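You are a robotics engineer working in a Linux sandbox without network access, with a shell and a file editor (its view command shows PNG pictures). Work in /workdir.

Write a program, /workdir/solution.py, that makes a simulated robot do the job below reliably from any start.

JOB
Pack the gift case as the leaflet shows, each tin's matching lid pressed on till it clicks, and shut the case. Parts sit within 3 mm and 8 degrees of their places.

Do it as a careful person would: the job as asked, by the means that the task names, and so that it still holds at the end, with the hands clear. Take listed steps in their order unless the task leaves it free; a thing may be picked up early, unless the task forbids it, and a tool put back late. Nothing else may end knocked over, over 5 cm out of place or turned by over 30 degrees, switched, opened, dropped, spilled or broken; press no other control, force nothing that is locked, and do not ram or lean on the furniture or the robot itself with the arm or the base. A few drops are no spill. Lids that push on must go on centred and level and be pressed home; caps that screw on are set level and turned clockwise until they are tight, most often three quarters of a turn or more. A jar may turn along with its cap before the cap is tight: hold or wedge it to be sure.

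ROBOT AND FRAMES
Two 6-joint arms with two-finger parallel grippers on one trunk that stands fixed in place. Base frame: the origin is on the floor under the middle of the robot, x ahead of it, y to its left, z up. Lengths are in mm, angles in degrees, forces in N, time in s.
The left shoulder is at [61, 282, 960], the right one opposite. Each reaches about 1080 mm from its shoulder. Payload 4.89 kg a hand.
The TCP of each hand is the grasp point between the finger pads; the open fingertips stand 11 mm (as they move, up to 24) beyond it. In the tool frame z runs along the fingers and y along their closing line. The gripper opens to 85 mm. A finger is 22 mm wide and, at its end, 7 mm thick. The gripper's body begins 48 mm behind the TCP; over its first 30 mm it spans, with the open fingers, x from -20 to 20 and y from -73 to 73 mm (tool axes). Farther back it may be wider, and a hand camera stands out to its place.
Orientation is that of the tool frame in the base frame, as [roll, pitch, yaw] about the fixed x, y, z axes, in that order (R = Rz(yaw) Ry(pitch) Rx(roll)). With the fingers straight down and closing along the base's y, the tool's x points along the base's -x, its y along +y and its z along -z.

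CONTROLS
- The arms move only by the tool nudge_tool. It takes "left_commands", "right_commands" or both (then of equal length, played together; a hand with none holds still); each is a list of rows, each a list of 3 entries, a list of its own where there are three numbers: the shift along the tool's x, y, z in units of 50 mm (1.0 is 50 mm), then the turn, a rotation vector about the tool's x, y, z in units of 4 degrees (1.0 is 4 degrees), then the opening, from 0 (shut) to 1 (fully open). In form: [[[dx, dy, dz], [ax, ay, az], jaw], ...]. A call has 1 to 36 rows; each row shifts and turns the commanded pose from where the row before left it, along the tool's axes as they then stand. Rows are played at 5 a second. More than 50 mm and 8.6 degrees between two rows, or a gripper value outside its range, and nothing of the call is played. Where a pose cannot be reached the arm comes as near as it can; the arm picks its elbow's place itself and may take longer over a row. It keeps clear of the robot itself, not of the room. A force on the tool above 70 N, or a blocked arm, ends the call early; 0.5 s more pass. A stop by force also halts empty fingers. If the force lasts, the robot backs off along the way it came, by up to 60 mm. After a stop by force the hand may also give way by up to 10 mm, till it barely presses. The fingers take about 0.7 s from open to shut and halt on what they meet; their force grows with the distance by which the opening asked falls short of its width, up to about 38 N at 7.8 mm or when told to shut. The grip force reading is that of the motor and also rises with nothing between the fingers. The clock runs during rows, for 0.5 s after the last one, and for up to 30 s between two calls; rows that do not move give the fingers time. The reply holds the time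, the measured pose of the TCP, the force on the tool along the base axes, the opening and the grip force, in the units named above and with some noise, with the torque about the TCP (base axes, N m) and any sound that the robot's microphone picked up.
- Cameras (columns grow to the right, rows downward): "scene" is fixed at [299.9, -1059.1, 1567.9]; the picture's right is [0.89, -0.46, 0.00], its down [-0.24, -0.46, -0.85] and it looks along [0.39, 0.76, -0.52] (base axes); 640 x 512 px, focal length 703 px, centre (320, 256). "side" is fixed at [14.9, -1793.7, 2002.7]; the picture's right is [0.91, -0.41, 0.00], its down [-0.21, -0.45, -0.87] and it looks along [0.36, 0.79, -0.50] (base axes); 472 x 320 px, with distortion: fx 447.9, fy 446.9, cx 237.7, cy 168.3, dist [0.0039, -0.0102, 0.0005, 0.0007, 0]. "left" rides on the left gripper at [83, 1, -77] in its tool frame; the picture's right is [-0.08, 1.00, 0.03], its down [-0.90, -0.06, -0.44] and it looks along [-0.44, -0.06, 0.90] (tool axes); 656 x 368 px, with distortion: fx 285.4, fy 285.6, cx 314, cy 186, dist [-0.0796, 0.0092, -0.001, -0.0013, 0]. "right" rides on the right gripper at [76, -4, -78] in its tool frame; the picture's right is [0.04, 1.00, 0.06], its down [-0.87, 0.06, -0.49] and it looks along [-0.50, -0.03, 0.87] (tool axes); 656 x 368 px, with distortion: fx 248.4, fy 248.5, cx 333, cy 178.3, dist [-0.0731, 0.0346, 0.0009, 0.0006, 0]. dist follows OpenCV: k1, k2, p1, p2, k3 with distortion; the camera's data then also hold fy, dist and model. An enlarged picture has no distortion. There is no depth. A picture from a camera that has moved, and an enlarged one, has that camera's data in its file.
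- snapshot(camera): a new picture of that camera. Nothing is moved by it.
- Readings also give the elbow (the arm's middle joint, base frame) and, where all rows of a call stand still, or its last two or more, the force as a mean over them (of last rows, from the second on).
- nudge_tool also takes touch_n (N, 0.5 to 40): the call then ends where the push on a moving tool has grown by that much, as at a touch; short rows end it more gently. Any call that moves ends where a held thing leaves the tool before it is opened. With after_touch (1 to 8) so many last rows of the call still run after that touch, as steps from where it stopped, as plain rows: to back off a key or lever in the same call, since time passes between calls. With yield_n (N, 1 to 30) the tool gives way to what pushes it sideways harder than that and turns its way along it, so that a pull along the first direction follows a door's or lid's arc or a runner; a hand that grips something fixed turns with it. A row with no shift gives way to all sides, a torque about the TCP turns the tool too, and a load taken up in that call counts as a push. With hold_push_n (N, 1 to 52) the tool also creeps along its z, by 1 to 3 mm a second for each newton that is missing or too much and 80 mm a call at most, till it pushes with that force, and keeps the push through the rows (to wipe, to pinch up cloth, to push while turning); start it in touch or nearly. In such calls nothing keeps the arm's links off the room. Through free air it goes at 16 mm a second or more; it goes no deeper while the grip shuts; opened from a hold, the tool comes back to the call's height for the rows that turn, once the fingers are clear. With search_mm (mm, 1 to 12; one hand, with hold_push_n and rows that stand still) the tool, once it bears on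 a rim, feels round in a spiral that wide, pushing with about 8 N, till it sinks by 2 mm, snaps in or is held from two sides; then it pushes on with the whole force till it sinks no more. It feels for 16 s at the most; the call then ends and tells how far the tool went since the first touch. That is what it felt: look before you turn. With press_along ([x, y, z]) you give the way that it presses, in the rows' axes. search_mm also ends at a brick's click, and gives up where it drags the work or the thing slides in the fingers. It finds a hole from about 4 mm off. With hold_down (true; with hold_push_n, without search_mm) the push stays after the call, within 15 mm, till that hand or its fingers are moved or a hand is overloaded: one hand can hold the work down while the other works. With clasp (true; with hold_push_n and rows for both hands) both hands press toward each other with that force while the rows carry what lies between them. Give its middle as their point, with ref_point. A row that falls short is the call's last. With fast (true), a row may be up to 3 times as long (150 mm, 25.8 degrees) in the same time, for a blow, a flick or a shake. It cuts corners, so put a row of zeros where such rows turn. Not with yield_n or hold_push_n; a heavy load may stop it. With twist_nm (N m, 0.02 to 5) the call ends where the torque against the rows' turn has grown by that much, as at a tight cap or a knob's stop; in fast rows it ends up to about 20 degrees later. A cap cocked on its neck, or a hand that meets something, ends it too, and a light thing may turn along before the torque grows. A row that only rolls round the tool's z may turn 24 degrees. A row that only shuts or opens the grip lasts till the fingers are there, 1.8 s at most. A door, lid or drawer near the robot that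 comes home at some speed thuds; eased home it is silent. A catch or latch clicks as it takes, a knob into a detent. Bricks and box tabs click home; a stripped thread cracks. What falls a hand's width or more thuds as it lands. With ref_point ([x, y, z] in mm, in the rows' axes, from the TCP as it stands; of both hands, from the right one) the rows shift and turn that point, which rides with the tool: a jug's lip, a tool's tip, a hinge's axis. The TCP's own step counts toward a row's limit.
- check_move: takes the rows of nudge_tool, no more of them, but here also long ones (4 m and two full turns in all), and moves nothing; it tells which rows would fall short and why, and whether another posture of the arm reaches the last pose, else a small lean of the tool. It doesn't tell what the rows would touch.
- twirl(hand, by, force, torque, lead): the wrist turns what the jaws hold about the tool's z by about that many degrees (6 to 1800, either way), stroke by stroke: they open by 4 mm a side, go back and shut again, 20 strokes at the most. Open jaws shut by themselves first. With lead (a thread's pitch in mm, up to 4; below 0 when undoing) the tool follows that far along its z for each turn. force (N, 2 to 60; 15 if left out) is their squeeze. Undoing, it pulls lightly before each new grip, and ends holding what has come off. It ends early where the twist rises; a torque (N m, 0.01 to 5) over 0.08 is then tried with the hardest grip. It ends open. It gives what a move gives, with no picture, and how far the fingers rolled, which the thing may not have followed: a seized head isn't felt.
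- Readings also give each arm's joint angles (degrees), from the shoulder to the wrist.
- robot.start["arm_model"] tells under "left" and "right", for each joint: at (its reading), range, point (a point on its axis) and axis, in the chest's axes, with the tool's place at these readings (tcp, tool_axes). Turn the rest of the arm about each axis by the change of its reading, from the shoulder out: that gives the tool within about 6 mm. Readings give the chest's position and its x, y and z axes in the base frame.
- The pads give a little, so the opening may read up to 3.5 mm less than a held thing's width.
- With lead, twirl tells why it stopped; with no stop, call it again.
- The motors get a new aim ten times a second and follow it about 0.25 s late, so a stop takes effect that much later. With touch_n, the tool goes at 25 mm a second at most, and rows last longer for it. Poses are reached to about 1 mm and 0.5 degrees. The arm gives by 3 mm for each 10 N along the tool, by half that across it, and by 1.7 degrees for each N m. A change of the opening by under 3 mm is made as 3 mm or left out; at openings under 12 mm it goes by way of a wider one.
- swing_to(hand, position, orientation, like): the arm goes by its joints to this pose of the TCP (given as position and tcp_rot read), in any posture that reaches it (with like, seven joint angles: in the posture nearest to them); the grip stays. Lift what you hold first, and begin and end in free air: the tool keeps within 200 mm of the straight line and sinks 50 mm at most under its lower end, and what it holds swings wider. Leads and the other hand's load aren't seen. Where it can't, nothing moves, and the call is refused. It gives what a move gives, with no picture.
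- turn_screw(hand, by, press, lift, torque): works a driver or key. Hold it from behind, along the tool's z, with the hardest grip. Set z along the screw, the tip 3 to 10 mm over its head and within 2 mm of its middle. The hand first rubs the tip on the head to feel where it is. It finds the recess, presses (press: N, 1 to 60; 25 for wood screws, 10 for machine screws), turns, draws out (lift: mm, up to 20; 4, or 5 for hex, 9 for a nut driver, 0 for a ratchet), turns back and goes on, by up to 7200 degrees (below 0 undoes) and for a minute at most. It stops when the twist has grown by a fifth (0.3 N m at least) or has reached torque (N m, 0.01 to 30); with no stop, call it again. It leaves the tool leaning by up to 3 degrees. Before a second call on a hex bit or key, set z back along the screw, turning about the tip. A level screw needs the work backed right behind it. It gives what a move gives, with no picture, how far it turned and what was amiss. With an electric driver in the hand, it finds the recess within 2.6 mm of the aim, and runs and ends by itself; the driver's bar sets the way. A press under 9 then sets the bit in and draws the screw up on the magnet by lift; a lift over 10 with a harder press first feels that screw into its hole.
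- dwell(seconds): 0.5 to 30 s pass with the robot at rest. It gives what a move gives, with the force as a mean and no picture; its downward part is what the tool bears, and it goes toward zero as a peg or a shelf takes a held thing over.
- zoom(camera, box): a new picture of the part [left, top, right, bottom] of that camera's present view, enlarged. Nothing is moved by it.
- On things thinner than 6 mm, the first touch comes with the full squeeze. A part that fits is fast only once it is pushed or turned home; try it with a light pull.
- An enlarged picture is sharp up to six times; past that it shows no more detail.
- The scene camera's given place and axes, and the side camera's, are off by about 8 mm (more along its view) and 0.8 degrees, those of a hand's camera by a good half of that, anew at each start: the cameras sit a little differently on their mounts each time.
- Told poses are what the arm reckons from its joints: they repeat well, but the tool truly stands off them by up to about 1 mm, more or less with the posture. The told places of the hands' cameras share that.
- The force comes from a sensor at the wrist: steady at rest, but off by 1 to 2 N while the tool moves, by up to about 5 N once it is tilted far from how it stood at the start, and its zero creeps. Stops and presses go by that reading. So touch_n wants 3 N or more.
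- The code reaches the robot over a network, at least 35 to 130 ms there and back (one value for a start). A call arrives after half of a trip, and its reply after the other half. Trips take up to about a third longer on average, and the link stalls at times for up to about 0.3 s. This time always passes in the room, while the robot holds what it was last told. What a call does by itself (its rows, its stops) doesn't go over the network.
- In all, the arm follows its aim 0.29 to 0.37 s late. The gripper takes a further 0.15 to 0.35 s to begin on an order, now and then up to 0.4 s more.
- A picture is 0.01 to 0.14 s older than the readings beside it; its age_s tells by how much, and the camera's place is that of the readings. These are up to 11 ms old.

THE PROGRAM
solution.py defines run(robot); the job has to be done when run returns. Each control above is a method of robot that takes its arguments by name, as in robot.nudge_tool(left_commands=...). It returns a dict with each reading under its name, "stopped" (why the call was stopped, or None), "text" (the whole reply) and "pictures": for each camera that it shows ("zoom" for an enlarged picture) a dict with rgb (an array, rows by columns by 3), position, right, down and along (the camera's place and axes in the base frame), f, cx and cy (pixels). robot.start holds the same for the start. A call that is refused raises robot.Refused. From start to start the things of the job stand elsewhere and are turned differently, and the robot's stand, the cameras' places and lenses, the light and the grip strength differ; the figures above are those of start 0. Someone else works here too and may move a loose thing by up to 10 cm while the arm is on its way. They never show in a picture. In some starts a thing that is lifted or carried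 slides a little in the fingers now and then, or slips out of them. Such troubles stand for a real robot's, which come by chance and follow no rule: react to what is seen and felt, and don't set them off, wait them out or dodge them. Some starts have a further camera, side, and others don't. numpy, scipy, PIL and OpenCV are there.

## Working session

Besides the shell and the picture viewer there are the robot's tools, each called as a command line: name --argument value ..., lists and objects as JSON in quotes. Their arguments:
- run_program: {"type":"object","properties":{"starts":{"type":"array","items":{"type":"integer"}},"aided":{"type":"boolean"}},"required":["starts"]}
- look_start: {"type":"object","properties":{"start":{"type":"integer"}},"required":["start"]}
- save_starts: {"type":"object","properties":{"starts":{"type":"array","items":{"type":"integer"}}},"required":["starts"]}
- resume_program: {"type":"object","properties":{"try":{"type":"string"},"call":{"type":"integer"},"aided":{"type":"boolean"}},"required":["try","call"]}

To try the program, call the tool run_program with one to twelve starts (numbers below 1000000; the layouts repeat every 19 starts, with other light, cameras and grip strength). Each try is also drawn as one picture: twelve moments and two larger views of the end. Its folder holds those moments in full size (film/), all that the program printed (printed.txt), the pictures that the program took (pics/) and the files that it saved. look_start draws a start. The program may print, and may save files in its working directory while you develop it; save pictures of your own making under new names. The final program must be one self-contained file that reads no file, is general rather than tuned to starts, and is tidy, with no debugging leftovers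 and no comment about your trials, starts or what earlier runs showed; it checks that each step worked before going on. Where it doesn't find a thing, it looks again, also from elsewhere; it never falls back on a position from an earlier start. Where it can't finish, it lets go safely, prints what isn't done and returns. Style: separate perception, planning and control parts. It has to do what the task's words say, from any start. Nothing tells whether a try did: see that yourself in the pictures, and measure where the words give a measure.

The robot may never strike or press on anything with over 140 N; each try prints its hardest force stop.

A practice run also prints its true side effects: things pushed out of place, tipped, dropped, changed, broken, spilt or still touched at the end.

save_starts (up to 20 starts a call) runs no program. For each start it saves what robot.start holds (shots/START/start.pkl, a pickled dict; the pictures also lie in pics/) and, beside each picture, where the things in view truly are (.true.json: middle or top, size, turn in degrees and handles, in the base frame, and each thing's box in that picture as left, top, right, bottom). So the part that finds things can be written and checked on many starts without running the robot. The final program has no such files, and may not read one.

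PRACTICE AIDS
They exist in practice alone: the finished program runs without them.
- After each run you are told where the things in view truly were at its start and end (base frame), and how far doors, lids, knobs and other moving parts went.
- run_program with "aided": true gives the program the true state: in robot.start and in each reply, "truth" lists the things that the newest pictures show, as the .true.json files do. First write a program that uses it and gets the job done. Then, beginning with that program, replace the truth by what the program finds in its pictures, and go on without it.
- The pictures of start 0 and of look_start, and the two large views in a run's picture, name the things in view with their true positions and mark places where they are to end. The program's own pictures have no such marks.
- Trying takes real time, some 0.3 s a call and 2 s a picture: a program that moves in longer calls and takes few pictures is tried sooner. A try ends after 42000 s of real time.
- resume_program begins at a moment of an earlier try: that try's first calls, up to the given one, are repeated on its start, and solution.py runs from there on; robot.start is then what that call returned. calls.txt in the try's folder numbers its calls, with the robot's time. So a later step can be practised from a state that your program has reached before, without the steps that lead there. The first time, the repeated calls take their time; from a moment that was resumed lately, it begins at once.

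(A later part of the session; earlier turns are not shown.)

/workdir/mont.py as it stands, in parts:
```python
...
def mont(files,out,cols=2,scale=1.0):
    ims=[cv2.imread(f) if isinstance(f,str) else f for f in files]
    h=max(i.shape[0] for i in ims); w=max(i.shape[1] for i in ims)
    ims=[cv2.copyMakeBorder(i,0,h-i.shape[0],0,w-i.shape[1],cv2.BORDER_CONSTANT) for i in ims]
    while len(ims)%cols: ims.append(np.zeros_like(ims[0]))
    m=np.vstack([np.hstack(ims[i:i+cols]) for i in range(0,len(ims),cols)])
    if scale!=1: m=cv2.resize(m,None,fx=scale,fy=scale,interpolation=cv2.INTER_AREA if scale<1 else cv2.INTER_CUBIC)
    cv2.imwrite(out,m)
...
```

```bash
cd /workdir && cat src/c_plan.py src/d_control.py exp/collect.py
```

```text
# =============================================================================
# Planning
# =============================================================================

FULL_OPENING = 85.0
LINK_RADIUS = 46.0


class ArmModel:
    """Reach and bulk of one arm, in the posture with the elbow up and the wrist down."""

    def __init__(self, model, chest, camera):
        points, axes = np.array(model["point"]) + chest, np.array(model["axis"])
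        wrist = points[5] + axes[5] * ((points[6] - points[5]) @ axes[5])
        self.base = points[0]
        self.upper = np.linalg.norm(np.cross(points[3] - points[1], axes[1]))
        self.fore = np.linalg.norm(np.cross(points[4] - points[3], axes[1]))
        self.offset = (wrist - self.base) @ axes[1]
        self.link = np.linalg.norm(wrist - points[5])
        self.hand = np.linalg.norm(np.array(model["tcp"]) + chest - wrist)
        self.camera = camera

    def posture(self, poses):
        """For tool frames: whether they are in reach, the last joint's angle, and the joints' places."""
        along = poses[:, :3, 2]
        wrist = poses[:, :3, 3] - self.hand * along
        spread = np.maximum(np.linalg.norm((wrist - self.base)[:, :2], axis=1), 150.0)
        heading = np.radians(heading_of(wrist - self.base)) - np.arcsin(self.offset / spread)
        ahead = np.stack([np.cos(heading), np.sin(heading), 0.0 * heading], -1)
        aside = np.cross(UP, ahead)
        link = unit(np.cross(along, aside))
        knuckle = wrist - self.link * link
        forearm_end = knuckle - self.offset * aside
        span = forearm_end - self.base
        stretch = np.linalg.norm(span, axis=1)
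        foot = (stretch ** 2 + self.upper ** 2 - self.fore ** 2) / (2 * stretch)
        rise = np.sqrt(np.maximum(self.upper ** 2 - foot ** 2, 0.0))
        elbow = self.base + unit(span) * foot[:, None] + np.cross(unit(span), aside) * rise[:, None]
        roll = np.degrees(np.arctan2(-np.sum(poses[:, :3, 1] * link, 1), -np.sum(poses[:, :3, 0] * link, 1)))
        in_reach = ((stretch < self.upper + self.fore - 7.0) & (np.sum(span * ahead, 1) > 220.0)
                    & (np.abs(roll) < 166.0) & (np.abs(np.sum(along * aside, 1)) < 0.92)
                    & (np.abs(heading) < 1.4))
        return in_reach, roll, (elbow, forearm_end, knuckle, wrist)

    def hand_balls(self, opening):
        """Balls (x, y, z, radius) in the tool frame that stand for the hand and its camera."""
        inner, tip = opening / 2, fingertip(opening)
        finger = [(x, inner + y, tip - z, 0.0) for x in (-11.0, 0.0, 11.0)
                  for y, z in ((0, 0), (7, 0), (13, 6), (0, 18), (13, 20), (14, 34))]
        finger += [(x, inner + 5, tip - 45, 8.0) for x in (-13.0, 13.0)]
        finger += [(0.0, inner + 18, tip - 46, 15.0), (0.0, 0.6 * inner + 37, tip - 67, 16.0),
                   (0.0, 0.22 * inner + 52, tip - 89, 16.0), (0.0, 20.0, -72.0, 24.0)]
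        body = [(0.0, 0.0, -108.0, 43.0), (0.0, 0.0, -138.0, 44.0), (55.0, 0.0, -105.0, 14.0),
                (-44.0, 0.0, -82.0, 22.0), (-44.0, 0.0, -105.0, 22.0),
                (*carry(self.camera, [0.0, 0.0, -16.0]), 25.0)]
        body += [(0.0, 0.0, -z, LINK_RADIUS) for z in (170.0, 200.0, 230.0, 260.0)]
        return np.vstack([finger, np.array(finger) * [1, -1, 1, 1], body])

    def clearance(self, poses, balls, solids):
        """The least gap between arm and solids for each tool frame; -inf where out of reach."""
        in_reach, _, joints = self.posture(poses)
        gaps = np.full(len(poses), -np.inf)
        links = [np.linspace(a[in_reach], b[in_reach], count, axis=1)
                 for a, b, count in zip(joints, joints[1:], (12, 5, 4))]
        centres = np.concatenate([carry(poses[in_reach], balls[:, :3])] + links, axis=1)
        radii = np.full(centres.shape[1], LINK_RADIUS)
        radii[:len(balls)] = balls[:, 3]
        gaps[in_reach] = np.min([(solid.distance(centres) - radii).min(1) for solid in solids], axis=0)
        return gaps

    def sweep(self, start, end, step, turn):
        """Tool frames from start to end, turning the way round that the wrist allows."""
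        ends = np.array([start, end])
        yaw, tilt, slope = tool_angles(ends)
        roll = self.posture(ends)[1]
        state = np.column_stack([ends[:, :3, 3], roll + wrap(yaw - roll), tilt, slope])
        change = state[1] - state[0]
        count = int(max(np.linalg.norm(change[:3]) / step, np.linalg.norm(change[3:]) / turn)) + 1
        states = np.linspace(state[0], state[1], count + 1)[1:]
        return frame(states[:, :3], tool_rotation(*states[:, 3:].T))


def route(model, start, goal, balls, solids):
    """Waypoints from start to goal on which the arm keeps clear of the solids, or None."""
    ends = model.clearance(np.array([start, goal]), balls, solids)
    margin = min([15.0, *(ends[np.isfinite(ends)] - 2.0)])

    def is_free(a, b):
        return model.clearance(model.sweep(a, b, 15.0, 5.0), balls, solids).min() >= margin

    def length(waypoints):
        places = np.array([start, *waypoints])[:, :3, 3]
        return np.linalg.norm(np.diff(places, axis=0), axis=1).sum() + 2.0 * places[:, 2].max()

    if is_free(start, goal):
        return [goal]
    random = np.random.default_rng(0)
    direct = np.array([start, *model.sweep(start, goal, 30.0, 10.0)])
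    for spread in (60.0, 130.0, 220.0, 330.0):
        shifts = random.uniform([-1.2, -1.0, 0.0], [0.8, 1.0, 1.0], (80, 3)) * spread
        vias = shifted(random.choice(direct, 80), shifts)
        vias = vias[model.clearance(vias, balls, solids) >= margin]
        outward = [via for via in vias if is_free(start, via)]
        inward = [via for via in vias if is_free(via, goal)]
        ways = [[a, goal] if np.array_equal(a, b) else [a, b, goal] for a in outward for b in inward]
        for way in sorted(ways, key=length)[:80]:
            if len(way) == 2 or is_free(way[0], way[1]):
                return way
    return None


# =============================================================================
# Control
# =============================================================================


class Trouble(Exception):
    """A step did not work out."""


class Arm:
    """One arm with its hand and its camera."""

    def __init__(self, robot, side):
        self.robot, self.side, self.reading = robot, side, robot.start
        self.jaw = min(1.0, self.opening / FULL_OPENING)
        self.sounds = ""
        camera = np.linalg.inv(self.pose) @ camera_frame(robot.start["pictures"][side])
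        self.model = ArmModel(robot.start["arm_model"][side], np.array(robot.start["chest position"]), camera)

    @property
    def pose(self):
        return frame(self.reading[self.side + "_position"], turned("xyz", self.reading[self.side + "_tcp_rot"]))

    @property
    def opening(self):
        return self.reading[self.side + "_opening"]

    @property
    def force(self):
        return np.array(self.reading[self.side + "_wrist_force"])

    def play(self, poses, **options):
        """Go through the tool frames, one a row. Returns why the move was stopped, or None."""
        rows = []
        for before, after in zip([self.pose, *poses], poses):
            step = np.linalg.inv(before) @ after
            turn = Rotation.from_matrix(step[:3, :3]).as_rotvec(degrees=True)
            rows.append([(step[:3, 3] / 50.0).tolist(), (turn / 4.0).tolist(), self.jaw])
        for first in range(0, len(rows), 36):
            self.reading = self.robot.nudge_tool(**{self.side + "_commands": rows[first:first + 36]}, **options)
            self.sounds += str(self.reading.get("heard", ""))
            if self.reading["stopped"]:
                return self.reading["stopped"]
        return None

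    def move(self, *waypoints, step=40.0, **options):
        """Go along straight lines through the waypoints, with a soft start and end."""
        poses = [self.pose]
        for waypoint in waypoints:
            poses += list(self.model.sweep(poses[-1], waypoint, step, 6.0))
        if len(poses) > 3 and step > 10.0:
            poses[-1:] = self.model.sweep(poses[-2], poses[-1], step / 2, 3.0)
            poses[1:2] = self.model.sweep(poses[0], poses[1], step / 2, 3.0)
        return self.play(poses[1:] + poses[-1:], **options)

    def set_opening(self, width):
        self.jaw = float(np.clip(width / FULL_OPENING, 0.0, 1.0))
        self.play([self.pose])


def camera_frame(picture):
    axes = np.array([picture["right"], picture["down"], picture["along"]], float).T
    return frame(picture["position"], Rotation.from_matrix(axes).as_matrix())
def run(robot):
    import pickle
    arms={h:Arm(robot,h) for h in('left','right')}
    log=[]; truth={}
    def note(r):
        for t in r['truth']: truth[(t['name'],tuple(t['centre']))]=t
    note(robot.start)
    def snap(a,tag):
        r=robot.snapshot(camera=a.side); note(r)
        log.append(dict(tag=tag,side=a.side,tool=a.pose,opening=a.opening,truth=r['truth']))
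    def P(x,y,z,yaw=0,tilt=0): return frame([x,y,z],tool_rotation(yaw,tilt))
    sg={'left':1,'right':-1}
    def park(a): a.move(P(450,sg[a.side]*480,1080))
    for a in arms.values():
        p=a.pose[:3,3]; a.move(P(p[0],p[1],1080),P(450,sg[a.side]*480,1080))
    for a in arms.values():
        for x,y in ((540,450),(790,450),(790,150),(540,150)):
            a.move(P(x,y*sg[a.side],1080)); snap(a,'survey')
        if a.side=='right':
            for y in (0,-350): a.move(P(720,y,1060,0,25)); snap(a,'leaflet')
        park(a)
    c=[t for t in truth.values() if t['name']=='gift case'][-1]
    case=Case(frame([*c['centre'][:2],c['foot_top_z'][1]],turned('z',c['yaw'])),c['size'][0]/214)
    solids=[case.body(),case.cover(),Solid(frame([0,0,case.table]),[4000,4000,110])]
    def goto(a,g):
        w=route(a.model,a.pose,g,a.model.hand_balls(a.opening),solids)
        if w is None: print('no route'); return False
        st=a.move(*w)
        e=a.pose[:3,3]-g[:3,3]
        if st or np.abs(e).max()>5: print(a.side,st,np.round(e,1))
        return True
    yaw,tilt=[g.ravel() for g in np.meshgrid(np.arange(-180,180,10.),np.arange(-30,41,5.))]
    R=tool_rotation(yaw,tilt)
    for a in arms.values():
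        C=case.pose[:3,3]; hd=heading_of(C-a.model.base)
        for dy,ti,dist in ((-70,0,340),(0,-25,330),(70,0,340),(0,15,300),(None,0,230)):
            poses=frame(C-R@carry(a.model.camera,[0,-0.1*dist,dist]),R)
            gap=a.model.clearance(poses,a.model.hand_balls(85),solids)
            want=hd+dy if dy is not None else c['yaw']+90
            cost=np.abs(wrap(yaw-want))+2*np.abs(tilt-ti)+1e4*(gap<25)
            i=np.argmin(cost)
            if cost[i]<1e4 and goto(a,poses[i]): snap(a,'case')
        things=[t for t in truth.values() if t['name'] not in('gift case','gift case lid','leaflet') and (t['name'] in('gift tin lid','bamboo scoop'))==(a.side=='right')]
        a.set_opening(70)
        for t in things:
            poses=frame(np.array([*t['centre'][:2],case.table+74])-R@[0,0,16],R)
            gap=a.model.clearance(poses,a.model.hand_balls(70),solids)
            cost=np.abs(a.model.posture(poses)[1])*0.2+2*np.abs(tilt)+1e4*(gap<10)
            i=np.argmin(cost)
            if cost[i]>1e4: print('cannot reach',t)
            elif goto(a,poses[i]): snap(a,'close')
        goto(a,P(450,sg[a.side]*480,1080))
    pickle.dump(log,open('log.pkl','wb'))
```

```bash
cd /workdir && cat tr.py mont.py exp/lib.py exp/cam.py; ls exp; cat start0/pics/000_left.json; ls shots/0 shots/0/pics; cat shots/0/pics/*scene.true.json | head -80
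```

```text
import json,glob,pickle,sys
def truth(i):
    out={}
    for f in sorted(glob.glob(f'shots/{i}/pics/*.true.json')):
        for t in json.load(open(f))['things']:
            out.setdefault((t['name'],tuple(t['centre'])),t)
    return list(out.values())
if __name__=='__main__':
  for i in range(20):
    s=pickle.load(open(f'shots/{i}/start.pkl','rb'))
    print('==',i,s['left_position'],s['left_tcp_rot'],s['right_position'],s['right_tcp_rot'],s['pictures']['scene']['position'],s['pictures']['scene']['f'],[(k,p['f'],p['rgb'].shape) for k,p in s['pictures'].items()])
    for t in sorted(truth(i),key=lambda t:t['name']):
        print('  ',t['name'],[int(x) for x in t['centre']],t.get('size'),t.get('yaw'),t.get('tilt'),t.get('pivot',''),t.get('now',''),t.get('shut_open',''))
import sys,cv2,numpy as np
def mont(files,out,cols=2,scale=1.0):
    ims=[cv2.imread(f) if isinstance(f,str) else f for f in files]
    h=max(i.shape[0] for i in ims); w=max(i.shape[1] for i in ims)
    ims=[cv2.copyMakeBorder(i,0,h-i.shape[0],0,w-i.shape[1],cv2.BORDER_CONSTANT) for i in ims]
    while len(ims)%cols: ims.append(np.zeros_like(ims[0]))
    m=np.vstack([np.hstack(ims[i:i+cols]) for i in range(0,len(ims),cols)])
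    if scale!=1: m=cv2.resize(m,None,fx=scale,fy=scale,interpolation=cv2.INTER_AREA if scale<1 else cv2.INTER_CUBIC)
    cv2.imwrite(out,m)
if __name__=='__main__':
    mont(sys.argv[3:],'view/m.png',int(sys.argv[1]),float(sys.argv[2]))
import numpy as np, cv2, pickle, time
from scipy.spatial.transform import Rotation as Rot
def pose(r,h):
    return np.array(r[h+'_position'],float), Rot.from_euler('xyz',r[h+'_tcp_rot'],degrees=True).as_matrix()
def toolR(yaw,tilt=0):
    """yaw: heading of -x of the tool; tilt: fingers lean toward that heading"""
    return (Rot.from_euler('z',yaw,degrees=True)*Rot.from_euler('y',-tilt,degrees=True)).as_matrix()@np.diag([-1.,1,-1])
class A:
    def __init__(s,robot,h):
        s.robot=robot; s.h=h; s.r=robot.start; s.jaw=min(1,s.r[h+'_opening']/85); s.cmd=pose(s.r,h)
    def rows(s,p,R,jaw,step=40,turn=7):
        p0,R0=s.cmd
        rv=Rot.from_matrix(R0.T@R).as_rotvec()
        n=int(max(1,np.ceil(np.linalg.norm(p-p0)/step),np.ceil(np.degrees(np.linalg.norm(rv))/turn)))
        rows=[];Rc=R0
        for i in range(n):
            rows.append([(Rc.T@(p-p0)/n/50).tolist(),(np.degrees(rv)/n/4).tolist(),jaw])
            Rc=Rc@Rot.from_rotvec(rv/n).as_matrix()
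        return rows
    def go(s,p=None,R=None,jaw=None,step=40,turn=7,say=True,**kw):
        p0,R0=s.cmd
        p=p0 if p is None else np.array(p,float); R=R0 if R is None else R
        if jaw is not None: s.jaw=jaw
        rows=s.rows(p,R,s.jaw,step,turn)
        for i in range(0,len(rows),36):
            s.r=s.robot.nudge_tool(**{s.h+'_commands':rows[i:i+36]},**kw)
            if s.r['stopped']: break
        s.cmd=pose(s.r,s.h) if s.r['stopped'] else (p,R)
        if say: s.say('go %s'%np.round(p,1))
        return s.r
    def grip(s,jaw,n=1):
        s.jaw=jaw
        s.r=s.robot.nudge_tool(**{s.h+'_commands':[[[0,0,0],[0,0,0],jaw]]*n}); s.say('grip %.2f'%jaw); return s.r
    def say(s,t):
        r=s.r;h=s.h
        extra={k:v for k,v in r.items() if not k.startswith(('left','right','chest','stopped')) and k not in('text','pictures','truth','clock','stopped')}
        print(t,'| t',r['clock'],r[h+'_position'],r[h+'_tcp_rot'],'F',r[h+'_wrist_force'],'o',r[h+'_opening'],r[h+'_grip_force'],(r['stopped'] or '')[:90],extra or '',list(r['pictures']) or '')
    def snap(s): return s.robot.snapshot(camera=s.h)
    def zoom_at(s,cam,P,half):
        c=cam; d=np.array(P)-c['position']; z=d@c['along']
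        u=c['cx']+c['f']*(d@c['right'])/z; v=c['cy']+c['f']*(d@c['down'])/z; w=c['f']*half/z
        H,W=c['rgb'].shape[:2]
        return [int(max(0,u-w*1.25)),int(max(0,v-w)),int(min(W,u+w*1.25)),int(min(H,v+w))]
import numpy as np, cv2
class View:
    def __init__(s,p):
        s.rgb=p['rgb']; s.pos=np.array(p['position'],float)
        R=np.array([p['right'],p['down'],p['along']],float).T
        U,_,V=np.linalg.svd(R); s.R=U@V
        s.f=p['f']; s.fy=p.get('fy',p['f']); s.cx=p['cx']; s.cy=p['cy']; s.dist=np.array(p.get('dist',[0]*5),float)
    def project(s,P):
        c=(np.asarray(P,float)-s.pos)@s.R; x=c[...,0]/c[...,2]; y=c[...,1]/c[...,2]
        k1,k2,p1,p2,k3=s.dist; r2=x*x+y*y; k=1+r2*(k1+r2*(k2+r2*k3))
        xd=x*k+2*p1*x*y+p2*(r2+2*x*x); yd=y*k+p1*(r2+2*y*y)+2*p2*x*y
        return np.stack([s.cx+s.f*xd,s.cy+s.fy*yd],-1)
    def sample(s,P):
        uv=s.project(P).astype(np.float32)
        return cv2.remap(s.rgb,uv[...,0],uv[...,1],cv2.INTER_CUBIC)
cam.py
collect.py
e1.py
e2.py
e3.py
e4.py
lib.py
{"position": [523.8, 288.3, 1085.6], "right": [0.0789, 0.9964, -0.0287], "down": [0.8955, -0.0582, 0.4412], "along": [0.4381, -0.0605, -0.8969], "f": 285.4, "cx": 314.0, "cy": 186.0, "fy": 285.6, "dist": [-0.0796, 0.0092, -0.001, -0.0013, 0], "model": "radial", "age_s": 0.038}shots/0:
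pics
start.pkl

shots/0/pics:
000_left.json
000_left.png
000_left.true.json
000_right.json
000_right.png
000_right.true.json
000_scene.json
000_scene.png
000_scene.true.json
000_side.json
000_side.png
000_side.true.json
{"time_s": 0.0, "things": [{"name": "gift case", "centre": [762.0, 146.0, 750.0], "size": [202.0, 183.0, 26.0], "yaw": -83.0, "tilt": 0, "foot_top_z": [737.0, 763.0], "box": [198, 232, 318, 310]}, {"name": "gift tin", "centre": [811.0, 369.0, 758.0], "size": [44.0, 44.0, 44.0], "yaw": -20.0, "tilt": 0, "foot_top_z": [737.0, 780.0], "box": [230, 205, 249, 228]}, {"name": "gift tin", "centre": [960.0, 460.0, 758.0], "size": [44.0, 44.0, 44.0], "yaw": 31.0, "tilt": 0, "foot_top_z": [737.0, 780.0], "box": [272, 178, 285, 200]}, {"name": "gift tin", "centre": [694.0, -20.0, 758.0], "size": [44.0, 44.0, 44.0], "yaw": -128.0, "tilt": 0, "foot_top_z": [737.0, 780.0], "box": [246, 299, 270, 329]}, {"name": "gift tin", "centre": [667.0, 355.0, 758.0], "size": [44.0, 44.0, 44.0], "yaw": 7.0, "tilt": 0, "foot_top_z": [737.0, 780.0], "box": [174, 220, 195, 245]}, {"name": "gift tin", "centre": [821.0, 479.0, 758.0], "size": [44.0, 44.0, 44.0], "yaw": -15.0, "tilt": 0, "foot_top_z": [737.0, 780.0], "box": [219, 186, 237, 209]}, {"name": "tea infuser", "centre": [889.0, 359.0, 757.0], "size": [44.0, 44.0, 42.0], "yaw": -79.0, "tilt": 0, "foot_top_z": [737.0, 778.0], "box": [262, 200, 278, 223]}, {"name": "sand timer", "centre": [626.0, 193.0, 760.0], "size": [23.0, 23.0, 47.0], "yaw": -8.0, "tilt": 0, "foot_top_z": [737.0, 784.0], "box": [183, 258, 196, 282]}, {"name": "bamboo scoop", "centre": [797.0, -148.0, 745.0], "size": [113.0, 30.0, 17.0], "yaw": 23.0, "tilt": 0, "foot_top_z": [737.0, 754.0], "box": [310, 320, 361, 361]}, {"name": "gift tin lid", "centre": [731.0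, -267.0, 742.0], "size": [48.0, 48.0, 11.0], "yaw": -71.0, "tilt": 0, "foot_top_z": [737.0, 748.0], "box": [321, 380, 349, 404]}, {"name": "gift tin lid", "centre": [684.0, -145.0, 742.0], "size": [48.0, 48.0, 11.0], "yaw": 102.0, "tilt": 0, "foot_top_z": [737.0, 748.0], "box": [267, 348, 294, 370]}, {"name": "gift tin lid", "centre": [829.0, -53.0, 742.0], "size": [48.0, 48.0, 11.0], "yaw": -129.0, "tilt": 0, "foot_top_z": [737.0, 748.0], "box": [315, 301, 339, 320]}, {"name": "gift tin lid", "centre": [913.0, 18.0, 742.0], "size": [48.0, 48.0, 11.0], "yaw": -124.0, "tilt": 0, "foot_top_z": [737.0, 748.0], "box": [335, 274, 358, 290]}, {"name": "gift tin lid", "centre": [908.0, -161.0, 742.0], "size": [48.0, 48.0, 11.0], "yaw": -179.0, "tilt": 0, "foot_top_z": [737.0, 748.0], "box": [377, 319, 402, 338]}, {"name": "gift case lid", "centre": [907.0, 163.0, 841.0], "handles": [[929.0, 166.0, 929.0]], "moves": "turns", "axis": [-0.11, 0.99, 0.0], "pivot": [853.0, 157.0, 763.0], "now": 110.0, "shut_open": [0.0, 110.0], "box": [270, 157, 354, 271]}]}
```

View /workdir/start0/pics/000_scene.png

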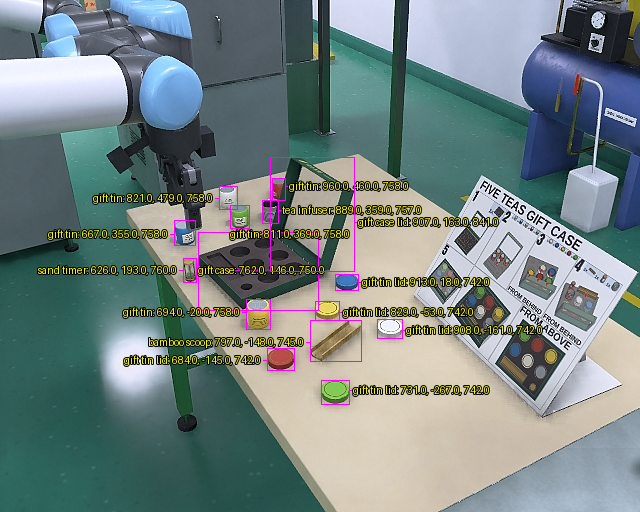

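```bash
cd /workdir && ls runs/008_start0/pics | tr '\n' ' ' && python -c "
import pickle
L=pickle.load(open('runs/008_start0/log.pkl','rb'))
print([(l['tag'],l['side']) for l in L])
" && python mont.py 3 0.9 $(ls runs/008_start0/pics/*.png | grep -v 000_ | head -12)
```

```text
000_left.json 000_left.png 000_right.json 000_right.png 000_scene.json 000_scene.png 000_side.json 000_side.png 005_left.json 005_left.png 007_left.json 007_left.png 010_left.json 010_left.png 012_left.json 012_left.png 016_right.json 016_right.png 018_right.json 018_right.png 021_right.json 021_right.png 023_right.json 023_right.png 026_right.json 026_right.png 028_right.json 028_right.png 032_left.json 032_left.png 035_left.json 035_left.png 037_left.json 037_left.png 040_left.json 040_left.png 042_left.json 042_left.png 046_left.json 046_left.png 048_left.json 048_left.png 051_left.json 051_left.png 053_left.json 053_left.png 056_left.json 056_left.png 058_left.json 058_left.png 061_left.json 061_left.png 065_right.json 065_right.png 067_right.json 067_right.png 070_right.json 070_right.png 072_right.json 072_right.png 075_right.json 075_right.png 078_right.json 078_right.png 081_right.json 081_right.png 083_right.json 083_right.png 085_right.json 085_right.png 088_right.json 088_right.png 090_right.json 090_right.png [('survey', 'left'), ('survey', 'left'), ('survey', 'left'), ('survey', 'left'), ('survey', 'right'), ('survey', 'right'), ('survey', 'right'), ('survey', 'right'), ('leaflet', 'right'), ('leaflet', 'right'), ('case', 'left'), ('case', 'left'), ('case', 'left'), ('case', 'left'), ('case', 'left'), ('close', 'left'), ('close', 'left'), ('close', 'left'), ('close', 'left'), ('close', 'left'), ('close', 'left'), ('close', 'left'), ('case', 'right'), ('case', 'right'), ('case', 'right'),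 ('case', 'right'), ('case', 'right'), ('close', 'right'), ('close', 'right'), ('close', 'right'), ('close', 'right'), ('close', 'right'), ('close', 'right')]
```

View /workdir/view/m.png

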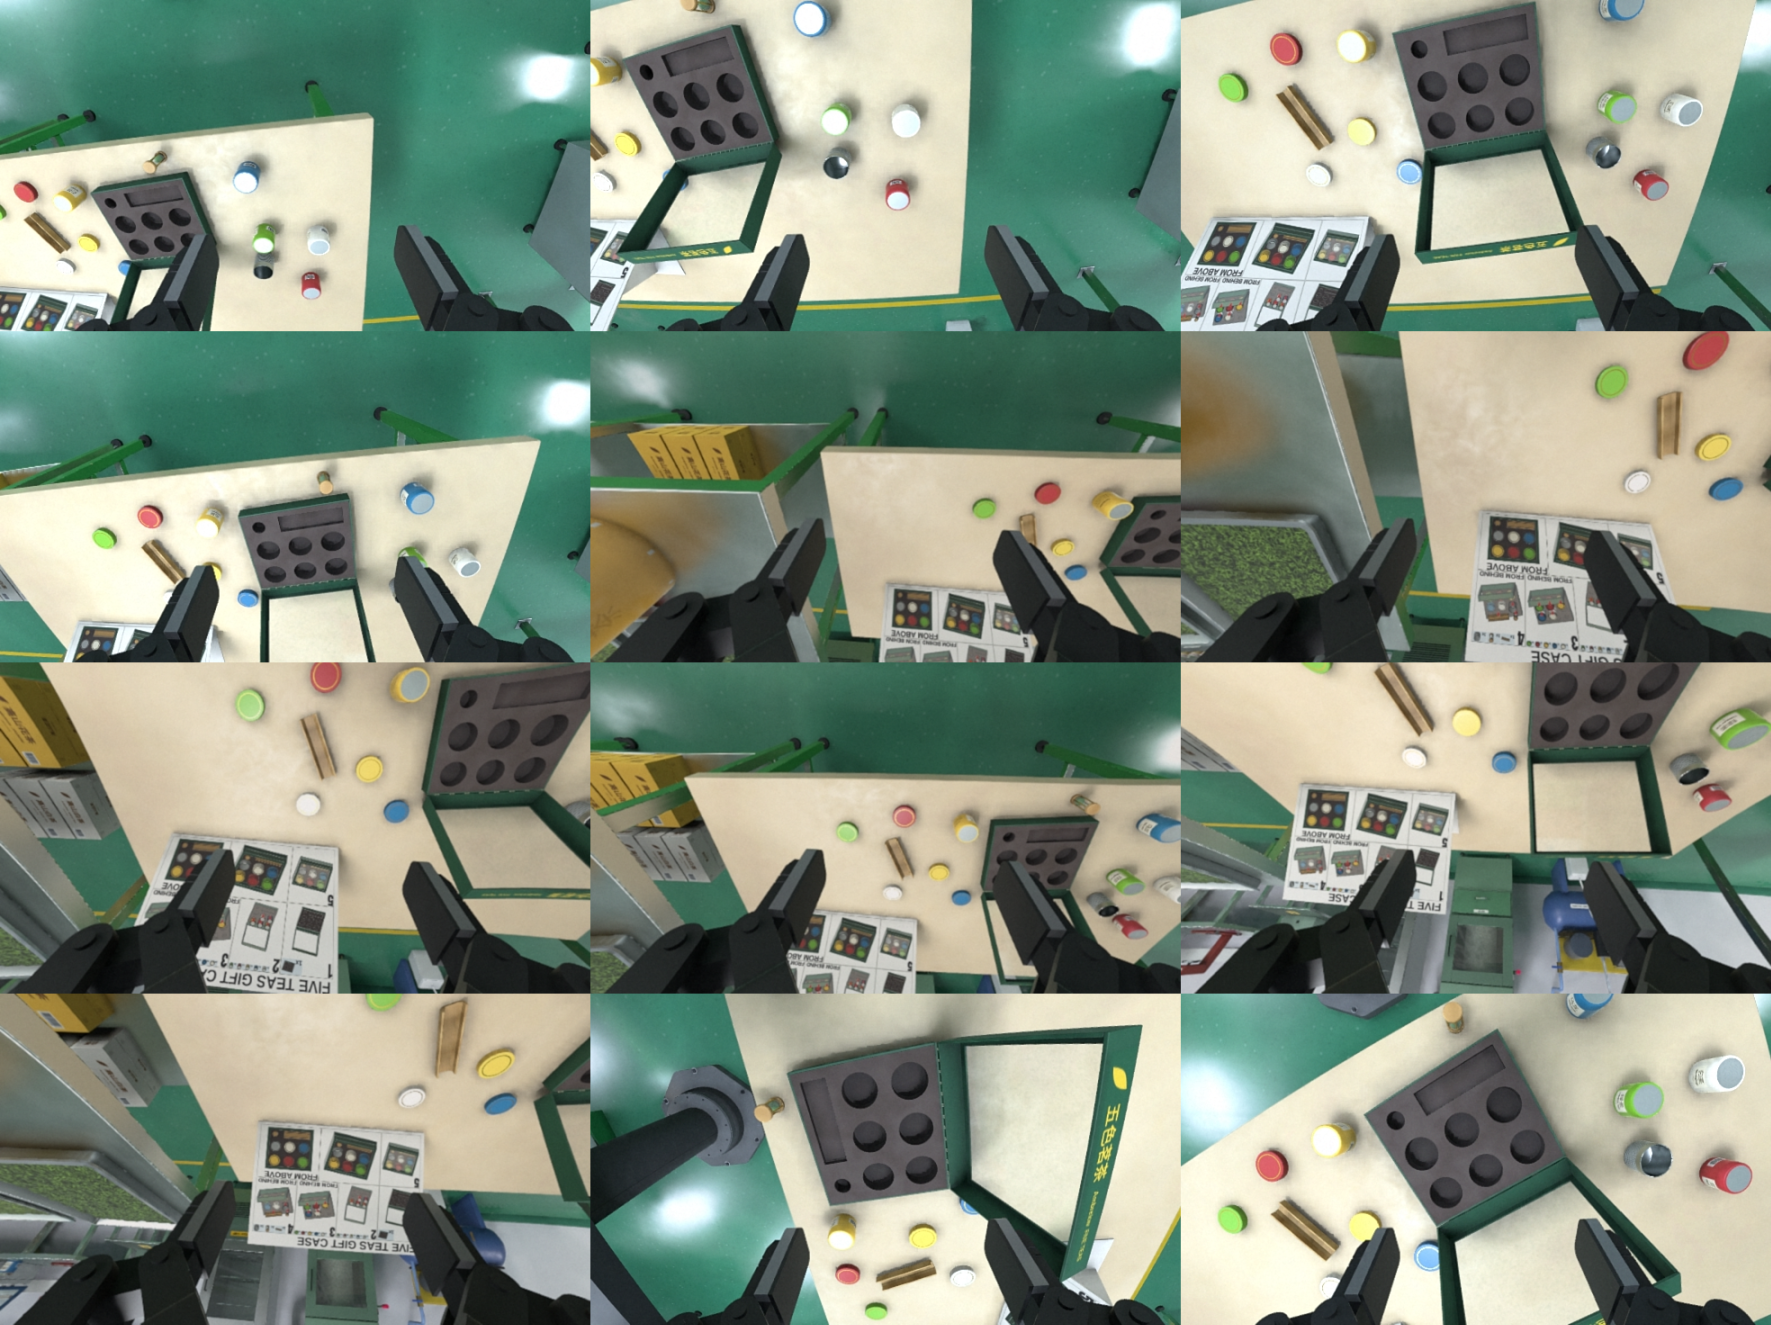

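run_program --starts '[14,15,16,17,18]' --aided true

```text
start 14: the program ran to its end; ended at 111 s after 72 calls; force stops 0; side effects: none; picture: runs/010_start14/film.png
truly, at the start (base frame, mm): gift case middle [852.0, 404.0, 757.0], turned -71.0 degrees; gift tin middle [627.0, 498.0, 767.0], turned 37.0 degrees; gift tin middle [780.0, 616.0, 767.0], turned -76.0 degrees; gift tin middle [723.0, 235.0, 767.0], turned -145.0 degrees; gift tin middle [750.0, 732.0, 767.0], turned -41.0 degrees; gift tin middle [769.0, 178.0, 767.0], turned 29.0 degrees; tea infuser middle [683.0, 399.0, 766.0], turned 46.0 degrees; sand timer middle [530.0, 430.0, 769.0], turned 162.0 degrees; bamboo scoop middle [935.0, 52.0, 752.0], turned 169.0 degrees; gift tin lid middle [870.0, 136.0, 749.0], turned -8.0 degrees; gift tin lid middle [660.0, 1.0, 749.0], turned 10.0 degrees; gift tin lid middle [862.0, -49.0, 749.0], turned -31.0 degrees; gift tin lid middle [704.0, -81.0, 749.0], turned -93.0 degrees; gift tin lid middle [661.0, 169.0, 749.0], turned -171.0 degrees
truly, at the end (base frame, mm): gift case middle [852.0, 404.0, 757.0], turned -71.0 degrees; gift tin middle [627.0, 498.0, 767.0], turned 37.0 degrees; gift tin middle [780.0, 616.0, 767.0], turned -76.0 degrees; gift tin middle [723.0, 235.0, 767.0], turned -145.0 degrees; gift tin middle [750.0, 732.0, 767.0], turned -41.0 degrees; gift tin middle [769.0, 178.0, 767.0], turned 29.0 degrees; tea infuser middle [683.0, 399.0, 766.0], turned 46.0 degrees; sand timer middle [530.0, 430.0, 769.0], turned 162.0 degrees; bamboo scoop middle [935.0, 52.0, 752.0], turned 169.0 degrees; gift tin lid middle [870.0, 136.0, 749.0], turned -8.0 degrees; gift tin lid middle [660.0, 1.0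, 749.0], turned 10.0 degrees; gift tin lid middle [862.0, -49.0, 749.0], turned -31.0 degrees; gift tin lid middle [704.0, -81.0, 749.0], turned -93.0 degrees; gift tin lid middle [661.0, 169.0, 749.0], turned -171.0 degrees
truly, parts that move: gift case lid turns from 0 (shut) to 110 (open) degrees: 110 at the start, 110 to 110 on the way, 110 at the end

start 15: the program ran to its end; ended at 132 s after 72 calls; force stops 0; side effects: none; picture: runs/010_start15/film.png
truly, at the start (base frame, mm): gift case middle [781.0, -65.0, 748.0], turned -2.0 degrees; gift tin middle [980.0, 52.0, 757.0], turned -9.0 degrees; gift tin middle [817.0, -212.0, 757.0], turned 99.0 degrees; gift tin middle [955.0, 185.0, 757.0], turned -5.0 degrees; gift tin middle [805.0, 205.0, 757.0], turned 176.0 degrees; gift tin middle [917.0, 296.0, 757.0], turned -16.0 degrees; tea infuser middle [708.0, 268.0, 756.0], turned 91.0 degrees; sand timer middle [708.0, 193.0, 759.0], turned 96.0 degrees; bamboo scoop middle [832.0, -404.0, 743.0], turned 30.0 degrees; gift tin lid middle [695.0, -235.0, 739.0], turned 97.0 degrees; gift tin lid middle [890.0, -277.0, 739.0], turned -175.0 degrees; gift tin lid middle [636.0, -372.0, 739.0], turned 86.0 degrees; gift tin lid middle [621.0, -243.0, 739.0], turned -103.0 degrees; gift tin lid middle [716.0, -456.0, 739.0], turned 63.0 degrees; gift case lid middle [788.0, 98.0, 849.0], turned to 110.0 degrees (shut 0.0, open 110.0)
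truly, at the end (base frame, mm): gift case middle [781.0, -65.0, 748.0], turned -2.0 degrees; gift tin middle [980.0, 52.0, 757.0], turned -9.0 degrees; gift tin middle [817.0, -212.0, 757.0], turned 99.0 degrees; gift tin middle [955.0, 185.0, 757.0], turned -5.0 degrees; gift tin middle [805.0, 205.0, 757.0], turned 176.0 degrees; gift tin middle [917.0, 296.0, 757.0], turned -16.0 degrees; tea infuser middle [708.0, 268.0, 756.0], turned 91.0 degrees; sand timer middle [708.0, 193.0, 759.0], turned 96.0 degrees; bamboo scoop middle [832.0, -404.0, 743.0], turned 30.0 degrees; gift tin lid middle [695.0, -235.0, 739.0], turned 97.0 degrees; gift tin lid middle [890.0, -277.0, 739.0], turned -175.0 degrees; gift tin lid middle [636.0, -372.0, 739.0], turned 86.0 degrees; gift tin lid middle [621.0, -243.0, 739.0], turned -103.0 degrees; gift tin lid middle [716.0, -456.0, 739.0], turned 63.0 degrees
truly, parts that move: gift case lid turns from 0 (shut) to 110 (open) degrees: 110 at the start, 110 to 110 on the way, 110 at the end
cannot reach {'name': 'gift tin', 'centre': [980.0, 52.0, 757.0], 'size': [48.0, 48.0, 48.0], 'yaw': -9.0, 'tilt': 0, 'foot_top_z': [733.0, 782.0]}

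start 16: the program ran to its end; ended at 139 s after 75 calls; force stops 0; side effects: none; picture: runs/010_start16/film.png
truly, at the start (base frame, mm): gift case middle [880.0, 117.0, 751.0], turned 91.0 degrees; gift tin middle [887.0, 447.0, 760.0], turned 78.0 degrees; gift tin middle [675.0, 443.0, 760.0], turned 95.0 degrees; gift tin middle [672.0, 233.0, 760.0], turned -142.0 degrees; gift tin middle [681.0, 125.0, 760.0], turned 11.0 degrees; gift tin middle [828.0, 321.0, 760.0], turned 100.0 degrees; tea infuser middle [714.0, 352.0, 759.0], turned 121.0 degrees; sand timer middle [926.0, 368.0, 762.0], turned 141.0 degrees; bamboo scoop middle [980.0, -224.0, 746.0], turned -139.0 degrees; gift tin lid middle [1003.0, -69.0, 743.0], turned 163.0 degrees; gift tin lid middle [726.0, -109.0, 743.0], turned 90.0 degrees; gift tin lid middle [888.0, -311.0, 743.0], turned 103.0 degrees; gift tin lid middle [804.0, -223.0, 743.0], turned 16.0 degrees; gift tin lid middle [690.0, -14.0, 743.0], turned -66.0 degrees; gift case lid middle [725.0, 115.0, 847.0], turned to 110.0 degrees (shut 0.0, open 110.0)
truly, at the end (base frame, mm): gift case middle [880.0, 117.0, 751.0], turned 91.0 degrees; gift tin middle [887.0, 447.0, 760.0], turned 78.0 degrees; gift tin middle [675.0, 443.0, 760.0], turned 95.0 degrees; gift tin middle [672.0, 233.0, 760.0], turned -142.0 degrees; gift tin middle [681.0, 125.0, 760.0], turned 11.0 degrees; gift tin middle [828.0, 321.0, 760.0], turned 100.0 degrees; tea infuser middle [714.0, 352.0, 759.0], turned 121.0 degrees; sand timer middle [926.0, 368.0, 762.0], turned 141.0 degrees; bamboo scoop middle [980.0, -224.0, 746.0], turned -139.0 degrees; gift tin lid middle [1003.0, -69.0, 743.0], turned 163.0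 degrees; gift tin lid middle [726.0, -109.0, 743.0], turned 90.0 degrees; gift tin lid middle [888.0, -311.0, 743.0], turned 103.0 degrees; gift tin lid middle [804.0, -223.0, 743.0], turned 16.0 degrees; gift tin lid middle [690.0, -14.0, 743.0], turned -66.0 degrees
truly, parts that move: gift case lid turns from 0 (shut) to 110 (open) degrees: 110 at the start, 110 to 110 on the way, 110 at the end

start 17: the program ran to its end; ended at 140 s after 74 calls; force stops 0; side effects: none; picture: runs/010_start17/film.png
truly, at the start (base frame, mm): gift case middle [710.0, -179.0, 745.0], turned -179.0 degrees; gift tin middle [702.0, 246.0, 755.0], turned 122.0 degrees; gift tin middle [767.0, 149.0, 755.0], turned 173.0 degrees; gift tin middle [953.0, 105.0, 755.0], turned -67.0 degrees; gift tin middle [630.0, 67.0, 755.0], turned -101.0 degrees; gift tin middle [685.0, 114.0, 755.0], turned 77.0 degrees; tea infuser middle [904.0, -26.0, 753.0], turned -136.0 degrees; sand timer middle [888.0, 53.0, 757.0], turned 20.0 degrees; bamboo scoop middle [842.0, -420.0, 740.0], turned 80.0 degrees; gift tin lid middle [677.0, -415.0, 737.0], turned -127.0 degrees; gift tin lid middle [770.0, -563.0, 737.0], turned 145.0 degrees; gift tin lid middle [893.0, -205.0, 737.0], turned -103.0 degrees; gift tin lid middle [615.0, -468.0, 737.0], turned 76.0 degrees; gift tin lid middle [582.0, -353.0, 737.0], turned -125.0 degrees; gift case lid middle [715.0, -343.0, 847.0], turned to 110.0 degrees (shut 0.0, open 110.0)
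truly, at the end (base frame, mm): gift case middle [710.0, -179.0, 745.0], turned -179.0 degrees; gift tin middle [702.0, 246.0, 755.0], turned 122.0 degrees; gift tin middle [767.0, 149.0, 755.0], turned 173.0 degrees; gift tin middle [953.0, 105.0, 755.0], turned -67.0 degrees; gift tin middle [630.0, 67.0, 755.0], turned -101.0 degrees; gift tin middle [685.0, 114.0, 755.0], turned 77.0 degrees; tea infuser middle [904.0, -26.0, 753.0], turned -136.0 degrees; sand timer middle [888.0, 53.0, 757.0], turned 20.0 degrees; bamboo scoop middle [842.0, -420.0, 740.0], turned 80.0 degrees; gift tin lid middle [677.0, -415.0, 737.0], turned -127.0 degrees; gift tin lid middle [770.0, -563.0, 737.0], turned 145.0 degrees; gift tin lid middle [893.0, -205.0, 737.0], turned -103.0 degrees; gift tin lid middle [615.0, -468.0, 737.0], turned 76.0 degrees; gift tin lid middle [582.0, -353.0, 737.0], turned -125.0 degrees; gift case lid middle [715.0, -343.0, 847.0], turned to 110.0 degrees (shut 0.0, open 110.0)
truly, parts that move: gift case lid turns from 0 (shut) to 110 (open) degrees: 110 at the start, 110 to 110 on the way, 110 at the end

start 18: the program ran to its end; ended at 120 s after 74 calls; force stops 0; side effects: none; picture: runs/010_start18/film.png
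truly, at the start (base frame, mm): gift case middle [755.0, -64.0, 743.0], turned -99.0 degrees; gift tin middle [865.0, 102.0, 752.0], turned 123.0 degrees; gift tin middle [1042.0, 122.0, 752.0], turned -76.0 degrees; gift tin middle [815.0, 237.0, 752.0], turned -128.0 degrees; gift tin middle [803.0, 118.0, 752.0], turned 94.0 degrees; gift tin middle [667.0, 329.0, 752.0], turned 180.0 degrees; tea infuser middle [731.0, 285.0, 751.0], turned 154.0 degrees; sand timer middle [640.0, 131.0, 754.0], turned -21.0 degrees; bamboo scoop middle [750.0, -459.0, 738.0], turned -126.0 degrees; gift tin lid middle [665.0, -412.0, 735.0], turned -54.0 degrees; gift tin lid middle [645.0, -295.0, 735.0], turned -47.0 degrees; gift tin lid middle [785.0, -275.0, 735.0], turned 45.0 degrees; gift tin lid middle [570.0, -389.0, 735.0], turned -55.0 degrees; gift tin lid middle [649.0, -226.0, 735.0], turned -90.0 degrees; gift case lid middle [911.0, -90.0, 842.0], turned to 110.0 degrees (shut 0.0, open 110.0); leaflet middle [1015.0, -484.0, 869.0], turned -101.0 degrees
truly, at the end (base frame, mm): gift case middle [755.0, -64.0, 743.0], turned -99.0 degrees; gift tin middle [865.0, 102.0, 752.0], turned 123.0 degrees; gift tin middle [1042.0, 122.0, 752.0], turned -76.0 degrees; gift tin middle [815.0, 237.0, 752.0], turned -128.0 degrees; gift tin middle [803.0, 118.0, 752.0], turned 94.0 degrees; gift tin middle [667.0, 329.0, 752.0], turned 180.0 degrees; tea infuser middle [731.0, 285.0, 751.0], turned 154.0 degrees; sand timer middle [640.0, 131.0, 754.0], turned -21.0 degrees; bamboo scoop middle [750.0, -459.0, 738.0], turned -126.0 degrees; gift tin lid middle [665.0, -412.0, 735.0], turned -54.0 degrees; gift tin lid middle [645.0, -295.0, 735.0], turned -47.0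 degrees; gift tin lid middle [785.0, -275.0, 735.0], turned 45.0 degrees; gift tin lid middle [570.0, -389.0, 735.0], turned -55.0 degrees; gift tin lid middle [649.0, -226.0, 735.0], turned -90.0 degrees
truly, parts that move: gift case lid turns from 0 (shut) to 110 (open) degrees: 110 at the start, 110 to 110 on the way, 110 at the end
```

```bash
cd /workdir && cat > exp/data.py <<'EOF'
"""offline data access"""
import glob, json, pickle, cv2, numpy as np, os
def rundir(i):
    return [d for d in sorted(glob.glob(f'/workdir/runs/0*_start{i}')) if os.path.exists(d+'/log.pkl') and int(d.split('/')[-1][:3])<=10][-1]
def picture(f):
    p=json.load(open(f[:-4]+'.json')); p['rgb']=cv2.imread(f)[...,::-1].copy(); p['file']=f; return p
def load(i):
    d=rundir(i); L=pickle.load(open(d+'/log.pkl','rb'))
    fs=[f for f in sorted(glob.glob(d+'/pics/*.png')) if '/000_' not in f]
    assert len(fs)==len(L)
    for l,f in zip(L,fs): l['pic']=picture(f)
    return L
def start(i): return pickle.load(open(f'/workdir/shots/{i}/start.pkl','rb'))
def truths(L):
    """ordered truth by merging the partial orders"""
    import itertools
    items={}; before=set()
    for l in L:
        ks=[(t['name'],tuple(t['centre'])) for t in l['truth']]
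        for k,t in zip(ks,l['truth']): items[k]=t
        before|=set(itertools.combinations(ks,2))
    out={}
    for name,kind in (('gift tin','tin'),('gift tin lid','lid')):
        ks=[k for k in items if k[0]==name]
        ks.sort(key=lambda k:sum((o,k) in before for o in items if o[0]==name))
        assert len(ks)==5,ks
        for k,c in zip(ks,('green','red','yellow','blue','white')): out[c+' '+kind]=items[k]
    for name,key in (('gift case','case'),('tea infuser','steel infuser'),('sand timer','sand timer'),('bamboo scoop','bamboo scoop'),('leaflet','leaflet'),('gift case lid','cover')):
        for k in items:
            if k[0]==name: out[key]=items[k]
    return out
EOF
python - <<'EOF'
import sys; sys.path[:0]=['exp','.']
import data,mont
ims=[]
for i in range(19):
    L=data.load(i); T=data.truths(L)
    print(i,T['case']['centre'],T['case']['yaw'],T.get('leaflet'))
    ims.append([l for l in L if l['tag']=='leaflet'][1]['pic']['rgb'][::-1,::-1,::-1])
mont.mont(ims[:18],'view/m.png',3,0.9)
EOF
```

```text
0 [762.0, 146.0, 750.0] -83.0 {'name': 'leaflet', 'centre': [1096.0, -284.0, 859.0], 'size': [389.0, 178.0, 246.0], 'yaw': -91.0, 'tilt': 0, 'foot_top_z': [737.0, 982.0]}
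1 [787.0, 166.0, 750.0] -74.0 {'name': 'leaflet', 'centre': [1112.0, -59.0, 878.0], 'size': [450.0, 206.0, 284.0], 'yaw': -77.0, 'tilt': 0, 'foot_top_z': [736.0, 1021.0]}
2 [783.0, 77.0, 746.0] -96.0 {'name': 'leaflet', 'centre': [1145.0, -134.0, 860.0], 'size': [402.0, 185.0, 254.0], 'yaw': -79.0, 'tilt': 0, 'foot_top_z': [733.0, 987.0]}
3 [794.0, 146.0, 748.0] -101.0 {'name': 'leaflet', 'centre': [1169.0, -173.0, 872.0], 'size': [438.0, 201.0, 277.0], 'yaw': -84.0, 'tilt': 0, 'foot_top_z': [734.0, 1011.0]}
4 [863.0, -71.0, 754.0] 90.0 {'name': 'leaflet', 'centre': [1032.0, -466.0, 865.0], 'size': [396.0, 182.0, 250.0], 'yaw': -89.0, 'tilt': 0, 'foot_top_z': [740.0, 990.0]}
5 [860.0, -187.0, 743.0] 63.0 {'name': 'leaflet', 'centre': [1065.0, -518.0, 871.0], 'size': [448.0, 205.0, 283.0], 'yaw': -93.0, 'tilt': 0, 'foot_top_z': [729.0, 1012.0]}
6 [886.0, 110.0, 747.0] -40.0 {'name': 'leaflet', 'centre': [1107.0, -270.0, 858.0], 'size': [396.0, 181.0, 250.0], 'yaw': -94.0, 'tilt': 0, 'foot_top_z': [733.0, 983.0]}
7 [852.0, -84.0, 742.0] -112.0 {'name': 'leaflet', 'centre': [1038.0, -547.0, 864.0], 'size': [430.0, 197.0, 271.0], 'yaw': -91.0, 'tilt': 0, 'foot_top_z': [728.0, 999.0]}
8 [855.0, 170.0, 754.0] -158.0 {'name': 'leaflet', 'centre': [1131.0, -189.0, 864.0], 'size': [391.0, 180.0, 247.0], 'yaw': -92.0, 'tilt': 0, 'foot_top_z': [741.0, 988.0]}
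9 [833.0, 53.0, 744.0] 86.0 {'name': 'leaflet', 'centre': [1108.0, -395.0, 857.0], 'size': [400.0, 183.0, 252.0], 'yaw': -102.0, 'tilt': 0, 'foot_top_z': [730.0, 983.0]}
10 [838.0, -64.0, 748.0] -4.0 {'name': 'leaflet', 'centre': [1097.0, -257.0, 858.0], 'size': [389.0, 178.0, 245.0], 'yaw': -113.0, 'tilt': 0, 'foot_top_z': [735.0, 980.0]}
11 [786.0, 6.0, 759.0] -98.0 {'name': 'leaflet', 'centre': [1083.0, -249.0, 870.0], 'size': [395.0, 181.0, 249.0], 'yaw': -114.0, 'tilt': 0, 'foot_top_z': [745.0, 994.0]}
12 [761.0, -220.0, 755.0] 155.0 {'name': 'leaflet', 'centre': [1044.0, -587.0, 872.0], 'size': [411.0, 188.0, 259.0], 'yaw': -100.0, 'tilt': 0, 'foot_top_z': [742.0, 1002.0]}
13 [891.0, 98.0, 753.0] 164.0 {'name': 'leaflet', 'centre': [1197.0, -123.0, 865.0], 'size': [402.0, 184.0, 254.0], 'yaw': -92.0, 'tilt': 0, 'foot_top_z': [738.0, 992.0]}
14 [852.0, 404.0, 757.0] -71.0 {'name': 'leaflet', 'centre': [1153.0, 78.0, 872.0], 'size': [409.0, 187.0, 258.0], 'yaw': -80.0, 'tilt': 0, 'foot_top_z': [743.0, 1001.0]}
15 [781.0, -65.0, 748.0] -2.0 {'name': 'leaflet', 'centre': [1053.0, -425.0, 876.0], 'size': [454.0, 208.0, 287.0], 'yaw': -90.0, 'tilt': 0, 'foot_top_z': [733.0, 1020.0]}
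16 [880.0, 117.0, 751.0] 91.0 {'name': 'leaflet', 'centre': [1235.0, -206.0, 875.0], 'size': [438.0, 201.0, 277.0], 'yaw': -85.0, 'tilt': 0, 'foot_top_z': [737.0, 1014.0]}
17 [710.0, -179.0, 745.0] -179.0 {'name': 'leaflet', 'centre': [1040.0, -443.0, 865.0], 'size': [427.0, 196.0, 270.0], 'yaw': -106.0, 'tilt': 0, 'foot_top_z': [730.0, 1000.0]}
18 [755.0, -64.0, 743.0] -99.0 {'name': 'leaflet', 'centre': [1015.0, -484.0, 869.0], 'size': [443.0, 203.0, 280.0], 'yaw': -101.0, 'tilt': 0, 'foot_top_z': [729.0, 1009.0]}
```

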